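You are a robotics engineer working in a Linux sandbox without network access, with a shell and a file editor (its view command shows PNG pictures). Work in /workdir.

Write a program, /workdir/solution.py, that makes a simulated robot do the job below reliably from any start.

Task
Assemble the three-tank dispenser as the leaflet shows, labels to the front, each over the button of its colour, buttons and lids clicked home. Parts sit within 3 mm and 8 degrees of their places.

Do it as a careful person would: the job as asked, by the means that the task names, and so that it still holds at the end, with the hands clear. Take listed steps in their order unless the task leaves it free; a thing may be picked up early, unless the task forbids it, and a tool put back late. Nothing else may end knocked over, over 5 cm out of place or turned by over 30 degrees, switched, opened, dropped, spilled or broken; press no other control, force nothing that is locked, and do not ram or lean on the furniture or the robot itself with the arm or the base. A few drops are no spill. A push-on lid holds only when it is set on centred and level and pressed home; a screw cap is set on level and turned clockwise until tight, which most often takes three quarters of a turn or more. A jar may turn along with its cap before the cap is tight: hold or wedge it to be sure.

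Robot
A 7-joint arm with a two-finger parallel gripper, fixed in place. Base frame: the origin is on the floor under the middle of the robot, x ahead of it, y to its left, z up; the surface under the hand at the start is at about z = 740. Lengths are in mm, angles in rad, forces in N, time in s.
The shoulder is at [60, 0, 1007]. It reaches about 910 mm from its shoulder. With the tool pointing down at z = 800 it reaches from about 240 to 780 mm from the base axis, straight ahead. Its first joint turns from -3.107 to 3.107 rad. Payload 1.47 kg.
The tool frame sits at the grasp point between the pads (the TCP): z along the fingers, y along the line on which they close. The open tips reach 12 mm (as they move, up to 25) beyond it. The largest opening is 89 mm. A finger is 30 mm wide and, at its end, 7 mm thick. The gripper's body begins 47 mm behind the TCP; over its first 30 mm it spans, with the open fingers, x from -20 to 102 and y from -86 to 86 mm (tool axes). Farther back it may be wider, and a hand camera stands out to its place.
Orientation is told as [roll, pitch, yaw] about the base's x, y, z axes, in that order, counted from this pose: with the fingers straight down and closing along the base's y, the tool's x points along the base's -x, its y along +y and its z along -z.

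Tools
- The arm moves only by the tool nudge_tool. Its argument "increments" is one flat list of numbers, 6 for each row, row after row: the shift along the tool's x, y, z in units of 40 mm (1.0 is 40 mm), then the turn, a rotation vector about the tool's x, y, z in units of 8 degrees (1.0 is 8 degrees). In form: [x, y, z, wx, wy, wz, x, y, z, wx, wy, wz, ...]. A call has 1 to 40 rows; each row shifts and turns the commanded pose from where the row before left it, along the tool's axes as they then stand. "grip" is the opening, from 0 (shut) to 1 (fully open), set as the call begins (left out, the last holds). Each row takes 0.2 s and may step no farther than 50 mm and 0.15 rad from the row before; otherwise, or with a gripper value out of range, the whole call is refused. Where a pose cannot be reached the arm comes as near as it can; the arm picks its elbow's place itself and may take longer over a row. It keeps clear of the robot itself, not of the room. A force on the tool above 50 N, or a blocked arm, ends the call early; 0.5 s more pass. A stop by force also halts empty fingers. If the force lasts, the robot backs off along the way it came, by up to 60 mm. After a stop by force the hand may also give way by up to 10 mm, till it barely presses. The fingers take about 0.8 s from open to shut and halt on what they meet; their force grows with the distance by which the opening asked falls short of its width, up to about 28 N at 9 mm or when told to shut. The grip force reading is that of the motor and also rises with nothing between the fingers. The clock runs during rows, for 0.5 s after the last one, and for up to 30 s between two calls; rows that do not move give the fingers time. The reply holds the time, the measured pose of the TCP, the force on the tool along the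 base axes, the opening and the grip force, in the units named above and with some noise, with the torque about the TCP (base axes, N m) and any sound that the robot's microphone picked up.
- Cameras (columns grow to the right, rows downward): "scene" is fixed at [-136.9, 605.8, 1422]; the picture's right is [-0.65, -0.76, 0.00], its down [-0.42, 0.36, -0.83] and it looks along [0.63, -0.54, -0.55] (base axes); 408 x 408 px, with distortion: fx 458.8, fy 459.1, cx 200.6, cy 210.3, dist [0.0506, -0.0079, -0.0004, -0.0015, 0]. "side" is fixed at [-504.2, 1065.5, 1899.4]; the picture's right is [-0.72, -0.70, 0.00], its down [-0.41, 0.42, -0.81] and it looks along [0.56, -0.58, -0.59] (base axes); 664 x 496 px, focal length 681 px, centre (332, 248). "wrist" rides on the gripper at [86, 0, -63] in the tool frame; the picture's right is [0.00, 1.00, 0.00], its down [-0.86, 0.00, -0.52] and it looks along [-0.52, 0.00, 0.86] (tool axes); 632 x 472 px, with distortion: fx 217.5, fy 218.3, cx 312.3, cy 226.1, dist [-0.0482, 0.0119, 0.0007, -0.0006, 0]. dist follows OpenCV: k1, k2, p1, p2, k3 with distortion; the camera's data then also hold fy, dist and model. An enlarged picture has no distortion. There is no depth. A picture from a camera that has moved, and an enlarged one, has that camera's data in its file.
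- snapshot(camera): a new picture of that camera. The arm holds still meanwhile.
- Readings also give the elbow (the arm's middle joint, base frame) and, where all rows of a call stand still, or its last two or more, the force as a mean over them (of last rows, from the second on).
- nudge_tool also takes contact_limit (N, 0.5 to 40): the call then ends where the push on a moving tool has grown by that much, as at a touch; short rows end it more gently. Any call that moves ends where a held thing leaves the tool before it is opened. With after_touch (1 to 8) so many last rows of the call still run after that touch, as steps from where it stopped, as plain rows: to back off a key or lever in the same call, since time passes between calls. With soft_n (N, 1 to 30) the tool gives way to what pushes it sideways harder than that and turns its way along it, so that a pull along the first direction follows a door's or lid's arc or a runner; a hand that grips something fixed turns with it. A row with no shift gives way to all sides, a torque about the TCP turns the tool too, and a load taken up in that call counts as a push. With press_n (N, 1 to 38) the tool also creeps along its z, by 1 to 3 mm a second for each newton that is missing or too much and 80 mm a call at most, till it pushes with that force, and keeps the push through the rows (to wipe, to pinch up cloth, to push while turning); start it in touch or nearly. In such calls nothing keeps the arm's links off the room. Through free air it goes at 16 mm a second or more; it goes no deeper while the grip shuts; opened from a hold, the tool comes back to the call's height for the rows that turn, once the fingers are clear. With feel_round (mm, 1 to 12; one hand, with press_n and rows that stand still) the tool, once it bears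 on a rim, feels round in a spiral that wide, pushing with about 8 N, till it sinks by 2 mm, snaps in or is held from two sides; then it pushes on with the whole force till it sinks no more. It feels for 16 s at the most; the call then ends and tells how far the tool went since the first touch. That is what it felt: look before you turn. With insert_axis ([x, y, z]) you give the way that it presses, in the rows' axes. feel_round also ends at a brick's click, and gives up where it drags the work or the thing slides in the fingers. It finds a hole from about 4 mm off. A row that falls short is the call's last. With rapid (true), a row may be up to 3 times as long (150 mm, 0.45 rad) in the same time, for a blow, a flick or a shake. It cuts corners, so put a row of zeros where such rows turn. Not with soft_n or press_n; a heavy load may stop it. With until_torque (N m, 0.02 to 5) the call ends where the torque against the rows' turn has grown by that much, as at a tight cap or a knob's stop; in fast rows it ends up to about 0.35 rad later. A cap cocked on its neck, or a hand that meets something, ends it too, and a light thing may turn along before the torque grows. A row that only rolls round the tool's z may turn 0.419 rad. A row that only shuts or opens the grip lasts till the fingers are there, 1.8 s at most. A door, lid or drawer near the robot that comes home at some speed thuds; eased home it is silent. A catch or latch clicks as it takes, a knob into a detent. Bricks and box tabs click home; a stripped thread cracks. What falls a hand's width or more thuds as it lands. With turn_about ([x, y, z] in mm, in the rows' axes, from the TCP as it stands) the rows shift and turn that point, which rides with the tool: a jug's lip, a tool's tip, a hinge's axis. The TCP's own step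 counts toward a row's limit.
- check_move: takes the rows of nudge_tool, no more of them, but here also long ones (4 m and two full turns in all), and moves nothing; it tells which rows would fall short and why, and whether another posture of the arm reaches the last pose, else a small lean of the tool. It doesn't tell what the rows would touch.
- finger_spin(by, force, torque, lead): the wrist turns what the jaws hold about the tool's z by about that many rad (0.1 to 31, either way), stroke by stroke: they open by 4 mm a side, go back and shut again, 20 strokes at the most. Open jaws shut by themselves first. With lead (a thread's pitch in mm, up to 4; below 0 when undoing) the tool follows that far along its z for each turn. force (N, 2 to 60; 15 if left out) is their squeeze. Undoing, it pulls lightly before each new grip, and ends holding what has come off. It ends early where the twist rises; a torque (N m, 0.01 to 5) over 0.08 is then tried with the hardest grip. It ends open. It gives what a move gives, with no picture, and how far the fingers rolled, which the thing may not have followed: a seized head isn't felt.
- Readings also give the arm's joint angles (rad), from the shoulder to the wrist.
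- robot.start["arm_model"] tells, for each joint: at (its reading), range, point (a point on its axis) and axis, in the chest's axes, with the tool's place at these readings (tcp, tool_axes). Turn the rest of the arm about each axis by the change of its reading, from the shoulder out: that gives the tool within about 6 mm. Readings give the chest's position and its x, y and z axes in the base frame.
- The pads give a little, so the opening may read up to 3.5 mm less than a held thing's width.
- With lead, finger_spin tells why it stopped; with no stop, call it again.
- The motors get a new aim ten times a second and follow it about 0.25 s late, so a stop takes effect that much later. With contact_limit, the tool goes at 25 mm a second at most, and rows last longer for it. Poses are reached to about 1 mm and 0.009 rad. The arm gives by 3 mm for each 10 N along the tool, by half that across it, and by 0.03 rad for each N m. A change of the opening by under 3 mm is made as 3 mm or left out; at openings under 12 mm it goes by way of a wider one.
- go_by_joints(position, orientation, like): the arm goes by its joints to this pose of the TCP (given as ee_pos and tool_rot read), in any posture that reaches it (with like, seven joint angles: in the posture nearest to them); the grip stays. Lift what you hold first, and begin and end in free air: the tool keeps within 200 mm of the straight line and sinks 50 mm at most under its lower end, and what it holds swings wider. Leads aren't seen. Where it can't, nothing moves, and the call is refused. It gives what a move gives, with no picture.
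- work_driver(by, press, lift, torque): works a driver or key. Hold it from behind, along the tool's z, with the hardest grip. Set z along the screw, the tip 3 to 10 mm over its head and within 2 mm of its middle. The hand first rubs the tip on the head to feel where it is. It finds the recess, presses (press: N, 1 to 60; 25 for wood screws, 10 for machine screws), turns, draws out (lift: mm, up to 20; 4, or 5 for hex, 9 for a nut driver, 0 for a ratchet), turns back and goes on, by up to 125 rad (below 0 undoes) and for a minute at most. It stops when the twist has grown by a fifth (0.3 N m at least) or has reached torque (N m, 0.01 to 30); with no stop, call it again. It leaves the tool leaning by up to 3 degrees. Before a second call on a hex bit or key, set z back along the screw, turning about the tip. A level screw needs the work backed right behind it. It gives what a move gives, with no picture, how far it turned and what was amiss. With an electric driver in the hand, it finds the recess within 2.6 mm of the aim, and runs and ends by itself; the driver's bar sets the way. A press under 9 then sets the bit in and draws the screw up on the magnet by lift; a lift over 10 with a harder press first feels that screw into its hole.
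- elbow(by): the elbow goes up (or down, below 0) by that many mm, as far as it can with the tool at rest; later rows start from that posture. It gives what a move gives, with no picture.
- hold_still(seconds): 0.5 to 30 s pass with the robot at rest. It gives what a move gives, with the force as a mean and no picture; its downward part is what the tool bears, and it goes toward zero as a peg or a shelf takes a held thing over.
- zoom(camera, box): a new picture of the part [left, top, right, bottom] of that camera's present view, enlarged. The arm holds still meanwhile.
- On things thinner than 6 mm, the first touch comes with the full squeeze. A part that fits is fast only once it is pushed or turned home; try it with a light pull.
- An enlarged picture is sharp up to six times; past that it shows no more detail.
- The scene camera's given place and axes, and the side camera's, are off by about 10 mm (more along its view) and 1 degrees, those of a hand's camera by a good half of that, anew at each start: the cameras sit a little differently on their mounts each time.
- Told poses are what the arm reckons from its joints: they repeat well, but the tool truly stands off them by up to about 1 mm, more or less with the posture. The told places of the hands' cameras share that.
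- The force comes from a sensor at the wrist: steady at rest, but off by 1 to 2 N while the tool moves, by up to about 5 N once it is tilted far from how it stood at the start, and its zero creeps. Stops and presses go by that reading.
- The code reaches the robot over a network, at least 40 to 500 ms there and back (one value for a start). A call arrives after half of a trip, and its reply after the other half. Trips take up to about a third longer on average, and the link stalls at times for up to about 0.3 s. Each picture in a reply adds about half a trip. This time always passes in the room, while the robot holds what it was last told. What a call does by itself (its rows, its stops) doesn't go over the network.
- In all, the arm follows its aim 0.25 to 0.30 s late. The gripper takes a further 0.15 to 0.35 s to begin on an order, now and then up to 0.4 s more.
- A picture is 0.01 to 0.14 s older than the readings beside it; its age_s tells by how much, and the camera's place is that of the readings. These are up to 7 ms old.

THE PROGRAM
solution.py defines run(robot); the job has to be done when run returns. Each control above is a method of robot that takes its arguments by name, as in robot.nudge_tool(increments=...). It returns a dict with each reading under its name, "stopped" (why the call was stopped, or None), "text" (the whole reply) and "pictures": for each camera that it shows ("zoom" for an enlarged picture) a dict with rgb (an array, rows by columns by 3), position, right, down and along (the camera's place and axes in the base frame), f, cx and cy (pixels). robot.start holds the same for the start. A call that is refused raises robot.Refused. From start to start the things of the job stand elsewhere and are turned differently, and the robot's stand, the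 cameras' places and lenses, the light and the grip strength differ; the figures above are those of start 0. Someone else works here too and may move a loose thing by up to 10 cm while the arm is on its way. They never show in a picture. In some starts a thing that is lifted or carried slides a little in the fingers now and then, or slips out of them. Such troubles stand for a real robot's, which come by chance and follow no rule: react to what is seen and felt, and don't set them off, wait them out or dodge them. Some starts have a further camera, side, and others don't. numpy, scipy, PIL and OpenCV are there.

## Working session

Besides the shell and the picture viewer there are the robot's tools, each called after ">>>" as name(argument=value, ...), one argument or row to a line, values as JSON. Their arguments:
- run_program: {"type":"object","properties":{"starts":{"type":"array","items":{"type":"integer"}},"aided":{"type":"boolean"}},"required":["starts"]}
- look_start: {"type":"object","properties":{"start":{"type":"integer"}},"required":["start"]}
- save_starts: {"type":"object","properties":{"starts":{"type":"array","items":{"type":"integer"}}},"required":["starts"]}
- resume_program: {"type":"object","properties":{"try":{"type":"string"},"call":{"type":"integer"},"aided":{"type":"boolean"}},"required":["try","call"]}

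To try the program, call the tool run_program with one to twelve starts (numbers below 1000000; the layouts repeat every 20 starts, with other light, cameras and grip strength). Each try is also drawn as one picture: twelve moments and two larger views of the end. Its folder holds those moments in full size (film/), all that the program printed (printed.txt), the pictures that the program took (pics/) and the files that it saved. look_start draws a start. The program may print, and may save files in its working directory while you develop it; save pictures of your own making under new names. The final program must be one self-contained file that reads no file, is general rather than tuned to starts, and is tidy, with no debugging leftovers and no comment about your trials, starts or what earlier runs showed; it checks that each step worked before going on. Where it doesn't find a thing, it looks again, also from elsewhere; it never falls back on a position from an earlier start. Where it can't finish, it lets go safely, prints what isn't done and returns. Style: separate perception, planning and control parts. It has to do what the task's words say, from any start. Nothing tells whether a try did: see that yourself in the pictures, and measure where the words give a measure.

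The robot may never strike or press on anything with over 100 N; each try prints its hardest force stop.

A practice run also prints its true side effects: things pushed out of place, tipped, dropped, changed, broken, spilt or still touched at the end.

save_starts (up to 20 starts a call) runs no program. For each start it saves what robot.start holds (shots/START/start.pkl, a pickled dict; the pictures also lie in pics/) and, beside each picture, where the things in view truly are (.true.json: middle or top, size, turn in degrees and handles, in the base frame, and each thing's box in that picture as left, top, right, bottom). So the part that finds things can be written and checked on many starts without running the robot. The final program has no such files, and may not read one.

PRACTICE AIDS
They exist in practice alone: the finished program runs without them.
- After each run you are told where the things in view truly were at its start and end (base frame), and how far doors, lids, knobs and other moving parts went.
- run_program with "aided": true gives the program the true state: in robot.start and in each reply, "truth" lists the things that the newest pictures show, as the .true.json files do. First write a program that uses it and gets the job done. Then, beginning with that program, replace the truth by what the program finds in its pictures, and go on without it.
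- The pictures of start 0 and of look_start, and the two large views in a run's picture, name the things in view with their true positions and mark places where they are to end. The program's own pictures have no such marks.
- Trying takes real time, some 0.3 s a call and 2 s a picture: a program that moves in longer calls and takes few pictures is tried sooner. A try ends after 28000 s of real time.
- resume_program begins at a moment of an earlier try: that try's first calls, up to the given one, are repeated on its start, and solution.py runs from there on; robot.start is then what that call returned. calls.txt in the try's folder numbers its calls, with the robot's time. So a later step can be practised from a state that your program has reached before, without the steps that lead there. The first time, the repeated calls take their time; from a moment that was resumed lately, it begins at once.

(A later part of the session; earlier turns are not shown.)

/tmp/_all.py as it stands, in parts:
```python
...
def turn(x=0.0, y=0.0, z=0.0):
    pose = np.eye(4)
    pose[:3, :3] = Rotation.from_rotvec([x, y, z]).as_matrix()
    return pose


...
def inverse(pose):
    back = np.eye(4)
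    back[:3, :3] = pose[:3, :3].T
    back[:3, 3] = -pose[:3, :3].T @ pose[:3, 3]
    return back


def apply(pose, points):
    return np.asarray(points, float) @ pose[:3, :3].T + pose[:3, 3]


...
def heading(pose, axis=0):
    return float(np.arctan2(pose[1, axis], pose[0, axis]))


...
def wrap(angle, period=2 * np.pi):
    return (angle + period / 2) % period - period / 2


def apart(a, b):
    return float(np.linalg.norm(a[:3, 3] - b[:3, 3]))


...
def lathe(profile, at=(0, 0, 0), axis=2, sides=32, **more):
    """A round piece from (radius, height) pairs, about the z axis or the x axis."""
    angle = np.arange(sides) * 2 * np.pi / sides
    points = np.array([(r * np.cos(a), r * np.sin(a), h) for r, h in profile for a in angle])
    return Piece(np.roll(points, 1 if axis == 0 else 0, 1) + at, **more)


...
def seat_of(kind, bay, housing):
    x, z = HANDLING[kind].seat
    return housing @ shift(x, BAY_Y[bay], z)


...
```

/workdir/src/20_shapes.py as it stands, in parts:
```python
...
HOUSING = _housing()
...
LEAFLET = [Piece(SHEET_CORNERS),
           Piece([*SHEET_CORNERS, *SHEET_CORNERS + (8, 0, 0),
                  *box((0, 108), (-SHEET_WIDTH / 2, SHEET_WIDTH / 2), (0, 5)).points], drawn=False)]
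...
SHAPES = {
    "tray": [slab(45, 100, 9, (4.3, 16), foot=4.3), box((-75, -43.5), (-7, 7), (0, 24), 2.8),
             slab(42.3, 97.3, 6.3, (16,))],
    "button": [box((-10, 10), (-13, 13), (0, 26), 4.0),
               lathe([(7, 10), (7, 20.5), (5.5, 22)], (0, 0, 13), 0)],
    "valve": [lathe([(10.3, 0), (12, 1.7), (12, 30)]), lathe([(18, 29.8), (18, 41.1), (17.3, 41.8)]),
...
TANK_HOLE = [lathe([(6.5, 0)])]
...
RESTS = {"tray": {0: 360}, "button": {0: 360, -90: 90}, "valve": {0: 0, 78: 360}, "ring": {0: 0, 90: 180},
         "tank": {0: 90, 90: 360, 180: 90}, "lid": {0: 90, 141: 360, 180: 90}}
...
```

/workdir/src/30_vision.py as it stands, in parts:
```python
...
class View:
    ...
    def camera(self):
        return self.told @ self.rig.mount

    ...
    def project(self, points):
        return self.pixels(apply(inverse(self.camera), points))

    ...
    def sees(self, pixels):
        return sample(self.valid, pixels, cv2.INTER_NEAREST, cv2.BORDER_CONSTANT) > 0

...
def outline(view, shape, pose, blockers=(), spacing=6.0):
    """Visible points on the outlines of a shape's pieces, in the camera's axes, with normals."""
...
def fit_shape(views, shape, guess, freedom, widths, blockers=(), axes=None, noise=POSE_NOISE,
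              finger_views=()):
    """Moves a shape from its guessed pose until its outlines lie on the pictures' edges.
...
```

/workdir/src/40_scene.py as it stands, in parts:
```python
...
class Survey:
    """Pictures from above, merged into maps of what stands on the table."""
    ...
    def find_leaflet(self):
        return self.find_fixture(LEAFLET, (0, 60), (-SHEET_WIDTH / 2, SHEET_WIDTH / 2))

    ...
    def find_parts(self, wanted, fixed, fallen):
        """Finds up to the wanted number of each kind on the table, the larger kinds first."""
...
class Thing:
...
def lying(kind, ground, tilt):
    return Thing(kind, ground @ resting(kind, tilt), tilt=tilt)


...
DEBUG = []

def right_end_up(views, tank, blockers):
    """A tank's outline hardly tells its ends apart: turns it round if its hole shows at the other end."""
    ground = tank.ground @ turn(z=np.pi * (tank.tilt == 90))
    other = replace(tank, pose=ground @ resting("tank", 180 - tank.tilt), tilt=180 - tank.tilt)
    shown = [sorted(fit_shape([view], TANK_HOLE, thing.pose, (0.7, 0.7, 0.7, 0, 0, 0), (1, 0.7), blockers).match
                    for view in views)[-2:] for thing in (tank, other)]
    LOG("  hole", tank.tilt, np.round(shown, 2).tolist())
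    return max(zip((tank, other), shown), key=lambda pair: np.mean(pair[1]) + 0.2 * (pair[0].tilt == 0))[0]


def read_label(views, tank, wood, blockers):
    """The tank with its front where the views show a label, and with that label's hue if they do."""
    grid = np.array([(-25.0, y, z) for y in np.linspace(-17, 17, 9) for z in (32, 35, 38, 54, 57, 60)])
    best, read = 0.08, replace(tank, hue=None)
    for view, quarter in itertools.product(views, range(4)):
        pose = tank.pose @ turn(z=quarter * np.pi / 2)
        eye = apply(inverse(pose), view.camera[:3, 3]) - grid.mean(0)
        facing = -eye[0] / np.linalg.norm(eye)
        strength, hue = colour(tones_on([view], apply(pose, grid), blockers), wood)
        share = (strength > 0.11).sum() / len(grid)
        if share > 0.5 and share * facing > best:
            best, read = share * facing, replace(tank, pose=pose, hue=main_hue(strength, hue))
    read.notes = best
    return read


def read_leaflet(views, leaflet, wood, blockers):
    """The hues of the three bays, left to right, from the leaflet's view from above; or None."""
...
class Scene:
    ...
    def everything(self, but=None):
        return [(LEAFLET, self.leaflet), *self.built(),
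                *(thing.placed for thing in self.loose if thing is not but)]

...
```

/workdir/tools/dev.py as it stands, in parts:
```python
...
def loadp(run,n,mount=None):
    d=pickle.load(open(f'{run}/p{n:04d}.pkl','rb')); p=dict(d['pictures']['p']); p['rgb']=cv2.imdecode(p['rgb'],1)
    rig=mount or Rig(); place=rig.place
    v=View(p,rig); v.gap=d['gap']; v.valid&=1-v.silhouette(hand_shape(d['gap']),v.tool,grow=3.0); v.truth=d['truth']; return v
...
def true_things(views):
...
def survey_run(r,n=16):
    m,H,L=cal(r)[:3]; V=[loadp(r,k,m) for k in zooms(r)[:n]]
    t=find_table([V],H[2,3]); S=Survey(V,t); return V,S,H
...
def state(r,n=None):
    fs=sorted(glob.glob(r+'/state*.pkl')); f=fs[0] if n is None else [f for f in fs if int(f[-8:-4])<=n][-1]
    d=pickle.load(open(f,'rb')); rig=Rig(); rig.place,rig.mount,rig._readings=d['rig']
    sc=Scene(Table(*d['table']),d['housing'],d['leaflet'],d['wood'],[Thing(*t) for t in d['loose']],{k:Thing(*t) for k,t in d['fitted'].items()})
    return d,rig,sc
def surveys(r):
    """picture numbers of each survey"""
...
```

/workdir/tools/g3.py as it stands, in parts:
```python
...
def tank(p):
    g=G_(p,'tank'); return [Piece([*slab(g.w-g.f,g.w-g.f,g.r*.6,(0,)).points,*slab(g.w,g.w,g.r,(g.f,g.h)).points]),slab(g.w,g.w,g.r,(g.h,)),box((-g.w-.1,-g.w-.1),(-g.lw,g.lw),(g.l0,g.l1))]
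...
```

```bash
cd /workdir; cat > tools/det.py <<'EOF'
exec(open('/workdir/tools/dev.py').read())
import time
def check(r,V,S,H,fitted,fallen,verbose=False):
    t0=time.time(); L=S.find_leaflet(); DEBUG.clear()
    T=[t for t in true_things(V) if not any(k==t.kind and np.linalg.norm((seat_of(k,b,H)-t.pose)[:2,3])<9 for k,b in fitted)]
    fixed=[(HOUSING,H),(LEAFLET,L)]+[Thing(k,seat_of(k,b,H)).placed for k,b in fitted]
    F=S.find_parts({k:(1 if k=='tray' else 3)-sum(a==k for a,b in fitted) for k in SHAPES},fixed,fallen)
    out=[]
    for i,t in enumerate(F):
        if t.kind=='tank':
            bl=fixed+[o.placed for o in F if o is not t]
            if fallen: t=right_end_up(V,t,bl)
            F[i]=read_label(V,t,S.wood,bl) if not t.tilt else t
    hues=read_leaflet(V,L,S.wood,[fixed[0]]+fixed[2:]+[t.placed for t in F])
    print(r,len(F),'of',len(T),'leaflet',hues and np.degrees(hues).round(),round(time.time()-t0,1),end=' ')
    mins={}
    for t in T:
        c=[f for f in F if f.kind==t.kind and np.linalg.norm((f.ground-t.pose)[:2,3])<14]
        if not c: print('\n  MISSED',t.name,t.pose[:3,3],[(d.kind,d.tilt,d.notes) for d in DEBUG if d.kind==t.kind and np.linalg.norm((d.ground-t.pose)[:2,3])<25]); continue
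        f=c[0]; per=np.radians(RESTS[f.kind][0]*(4 if f.kind=='tank' and f.hue is not None else 1)); dy=np.degrees(wrap(heading(f.pose)-heading(t.pose),per or 1e-9)); d=np.linalg.norm((f.ground-t.pose)[:2,3])
        if d>2.5 or abs(dy)>4 or f.tilt: print('\n  OFF',t.name,f.tilt,round(d,1),round(dy,1),round(f.match,2))
        mins[f.kind]=min(mins.get(f.kind,1),round(float(f.match),2))
        if f.kind=='tank' and not f.tilt: print(t.name[0]+(str(round(np.degrees(f.hue))) if f.hue is not None else '?'),round(f.notes,2),end=' ')
    for f in F:
        if not [t for t in T if f.kind==t.kind and np.linalg.norm((f.ground-t.pose)[:2,3])<14]: print('\n  FALSE',f.kind,f.tilt,f.pose[:3,3],f.match)
    print(list(mins.values()),'fallen best',max([(round(float(d.match),2),d.kind,d.tilt) for d in DEBUG if d.tilt and d.tilt!=180],default=0))
if __name__=='__main__':
    for r in sys.argv[2:]:
        if ':' in r:
            r,k=r.split(':'); ns=surveys(r)[int(k)]; d,rig,sc=state(r,max(ns[0],int(sorted(glob.glob(r+'/state*'))[0][-8:-4]))); V=[loadp(r,n,rig) for n in ns]
            check(r+':'+k,V,Survey(V,sc.table),sc.housing,list(sc.fitted),sys.argv[1]=='f')
        else: check(r,*survey_run(r),[],sys.argv[1]=='f')
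EOF
(python3 tools/det.py u runs/013_start{1,12,7,9} runs/015_start{1,2,3,4,5,6} runs/017_start{0,5} > /tmp/u.txt 2>&1 &  python3 tools/det.py f runs/019_start7:{0,3,4,5} runs/015_start{3,5} > /tmp/f.txt 2>&1; wait); cat /tmp/u.txt /tmp/f.txt
```

```text
runs/013_start1 16 of 16 leaflet [ 96.  24. -56.] 15.6 g98 0.42 y25 0.35 p-61 0.44 [0.76, 0.77, 0.84, 0.81, 0.85, 0.77] fallen best 0
runs/013_start12 16 of 16 leaflet [ 92.  21. -52.] 23.6 
  OFF drip tray 0 2.6 -0.6 0.59

  OFF seal ring 0 2.9 -0.0 0.81
g90 0.23 y26 0.42 
  OFF seal ring 0 2.8 0.0 0.77
p? 0.08 [0.59, 0.74, 0.77, 0.64, 0.86, 0.73] fallen best 0
runs/013_start7 16 of 16 leaflet [ 95.  22. -54.] 20.6 g93 0.39 y26 0.35 p-58 0.49 [0.78, 0.78, 0.81, 0.78, 0.9, 0.79] fallen best 0
runs/013_start9 16 of 16 leaflet [ 99.  24. -57.] 19.3 g78 0.16 y27 0.34 p-43 0.11 [0.64, 0.76, 0.81, 0.77, 0.88, 0.77] fallen best 0
runs/015_start1 16 of 16 leaflet [ 98.  24. -56.] 20.9 g98 0.42 y25 0.35 p-60 0.45 [0.76, 0.76, 0.83, 0.81, 0.87, 0.77] fallen best 0
runs/015_start2 16 of 16 leaflet [ 98.  24. -55.] 22.4 g97 0.56 y25 0.36 p? 0.08 [0.8, 0.83, 0.87, 0.78, 0.86, 0.78] fallen best 0
runs/015_start3 16 of 16 leaflet [100.  24. -54.] 19.8 g84 0.25 y28 0.3 p? 0.08 [0.63, 0.75, 0.82, 0.75, 0.9, 0.78] fallen best 0
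runs/015_start4 16 of 16 leaflet [ 98.  24. -55.] 21.4 g89 0.3 y26 0.55 p? 0.08 [0.73, 0.76, 0.82, 0.76, 0.83, 0.79] fallen best 0
runs/015_start5 16 of 16 leaflet [ 99.  23. -57.] 20.2 g100 0.52 y26 0.46 p-54 0.76 [0.7, 0.71, 0.71, 0.69, 0.78, 0.7] fallen best 0
runs/015_start6 16 of 16 leaflet [ 98.  24. -56.] 18.0 g98 0.56 y25 0.43 p? 0.08 [0.72, 0.83, 0.69, 0.76, 0.87, 0.87] fallen best 0
runs/017_start0 16 of 16 leaflet [101.  24. -57.] 12.7 
  OFF drip tray 0 3.6 -0.7 0.63
g88 0.24 y26 0.43 p? 0.08 [0.63, 0.76, 0.8, 0.71, 0.83, 0.8] fallen best 0
runs/017_start5 16 of 16 leaflet [ 99.  23. -56.] 11.9 g98 0.47 y26 0.44 p-54 0.76 [0.72, 0.76, 0.77, 0.74, 0.86, 0.76] fallen best 0
runs/019_start7:0 16 of 16 leaflet [ 93.  23. -53.] 32.8 g93 0.38 y26 0.35 p-59 0.49 [0.73, 0.77, 0.8, 0.79, 0.92, 0.82] fallen best (0.5, 'button', -90)
runs/019_start7:3 10 of 10 leaflet [ 93.  21. -53.] 30.8 g91 0.34 y26 0.36 
  OFF valve 78 0.1 -0.0 0.82
p-58 0.44 [0.82, 0.82, 0.82, 0.82] fallen best (0.82, 'valve', 78)
runs/019_start7:4 10 of 10 leaflet [ 97.  23. -55.] 31.0 g97 0.46 y26 0.35 
  OFF valve 78 0.2 -0.0 0.81
p-59 0.56 [0.78, 0.77, 0.81, 0.78] fallen best (0.81, 'valve', 78)
runs/019_start7:5 10 of 10 leaflet [ 88.  21. -50.] 32.0 g77 0.21 
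  OFF yellow label tank 180 0.6 -0.2 0.86

  OFF valve 78 0.6 -0.0 0.86

  OFF pink label tank 180 0.4 -0.1 0.88
[0.83, 0.86, 0.86, 0.84] fallen best (0.86, 'valve', 78)
runs/015_start3 16 of 16 leaflet [100.  24. -54.] 34.2 
  OFF green label tank 180 1.7 -0.4 0.81
y28 0.27 
  OFF pink label tank 180 1.4 0.4 0.75
[0.63, 0.75, 0.82, 0.75, 0.9, 0.78] fallen best (0.67, 'ring', 90)
runs/015_start5 16 of 16 leaflet [ 99.  23. -57.] 34.4 g100 0.52 y26 0.46 p-54 0.76 [0.7, 0.71, 0.71, 0.69, 0.78, 0.7] fallen best (0.55, 'valve', 78)
```

```bash
cd /workdir; python3 - <<'EOF'
def cut(f, a, b, new):
    s=open(f).read(); i=s.index(a); j=s.index(b,i) if b else len(s); open(f,'w').write(s[:i]+new+s[j:])
cut('src/40_scene.py','def right_end_up','def read_label','''def hole_shown(views, tank, blockers):
    """How well the views that face a tank's base aslant show the hole in it."""
    eyes = [apply(inverse(tank.pose), view.camera[:3, 3]) for view in views]
    fits = [fit_shape([view], TANK_HOLE, tank.pose, (0.7, 0.7, 0.3, 0, 0, 0), (1, 0.7), blockers)
            for view, eye in zip(views, eyes) if 0.35 < -eye[2] / np.linalg.norm(eye) < 0.97]
    LOG("  hole", tank.tilt, [(round(float(fit.match), 2), fit.points) for fit in fits])
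    return np.median([fit.match for fit in fits if fit.points] or [HOLE_DOUBT])


def right_end_up(views, tank, blockers):
    """A tank's outline hardly tells its ends apart, but the hole in its base does."""
    ground = tank.ground @ turn(z=np.pi * (tank.tilt == 90))
    other = replace(lying("tank", ground, 180 - tank.tilt), match=tank.match)
    return max(tank, other, key=lambda thing: hole_shown(views, thing, blockers) + 0.1 * (thing.tilt == 0))


HOLE_DOUBT = 0.4


''')
EOF
cat > /tmp/a.py <<'EOF'
exec(open('/workdir/tools/dev.py').read())
def LOG(*a): print(*a)
ims=[]
for r in ('runs/019_start7','runs/019_start2'):
  SS=surveys(r); d,rig,sc=state(r); V=[loadp(r,n,rig) for n in SS[0]]
  for t in sc.loose:
    if t.kind!='tank': continue
    print(right_end_up(V,t,sc.everything(but=t)).tilt)
    v=min(V,key=lambda v: apart(v.camera,t.pose) if v.sees(v.project(t.corners)).all() else 1e9)
    print('  direct',[ (rr,round(fit_shape([v],[lathe([(rr,2.5)])],t.pose,(1,1,.3,0,0,0),(1,.7),noise=0.).match,2)) for rr in (5,6,6.5,7,8)], len(outline(v,TANK_HOLE,t.pose)[0]))
EOF
python3 /tmp/a.py
```

```text
  hole 0 []
  hole 180 [(0.0, 0), (0.0, 0), (0.0, 0), (0.0, 0), (0.04, 8), (0.0, 0), (0.0, 0), (0.0, 8), (0.0, 0), (0.03, 8), (0.0, 8), (0.0, 0), (0.0, 8), (0.0, 0)]
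0
  direct [(5, 0.0), (6, 0.0), (6.5, 0.0), (7, 0.0), (8, np.float64(0.15))] 6
  hole 0 []
  hole 180 [(0.0, 0), (0.0, 0), (0.0, 0), (0.0, 0), (0.0, 8), (0.0, 0), (0.0, 8), (0.0, 0), (0.0, 0), (0.0, 8), (0.0, 8), (0.0, 0), (0.07, 8), (0.0, 0)]
0
  direct [(5, 0.0), (6, 0.0), (6.5, 0.0), (7, 0.0), (8, np.float64(0.16))] 6
  hole 0 []
  hole 180 [(0.0, 0), (0.0, 0), (0.13, 8), (0.0, 0), (0.1, 8), (0.0, 0), (0.0, 0), (0.0, 8), (0.0, 0), (0.0, 0), (0.0, 0), (0.0, 0), (0.0, 0), (0.0, 0)]
0
  direct [(5, 0.0), (6, 0.0), (6.5, 0.0), (7, 0.0), (8, np.float64(0.27))] 6
  hole 0 []
  hole 180 [(0.0, 0), (0.0, 0), (0.0, 0), (0.0, 0), (0.05, 8), (0.0, 0), (0.11, 8), (0.0, 0), (0.06, 8), (0.02, 8), (0.04, 8), (0.0, 0), (0.02, 8), (0.0, 0), (0.0, 8), (0.0, 0)]
0
  direct [(5, 0.0), (6, 0.0), (6.5, 0.0), (7, 0.0), (8, np.float64(0.1))] 6
  hole 0 []
  hole 180 [(0.0, 0), (0.0, 0), (0.03, 8), (0.0, 0), (0.04, 8), (0.0, 0), (0.0, 0), (0.17, 8), (0.04, 8), (0.0, 0), (0.05, 8), (0.0, 0)]
0
  direct [(5, 0.0), (6, 0.0), (6.5, 0.0), (7, 0.0), (8, np.float64(0.28))] 6
  hole 0 []
  hole 180 [(0.0, 0), (0.0, 0), (0.0, 0), (0.0, 0), (0.02, 8), (0.0, 0), (0.04, 8), (0.0, 0), (0.0, 0), (0.03, 8), (0.15, 8), (0.0, 0), (0.03, 8), (0.0, 0)]
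0
  direct [(5, 0.0), (6, 0.0), (6.5, 0.0), (7, 0.0), (8, np.float64(0.31))] 6
```

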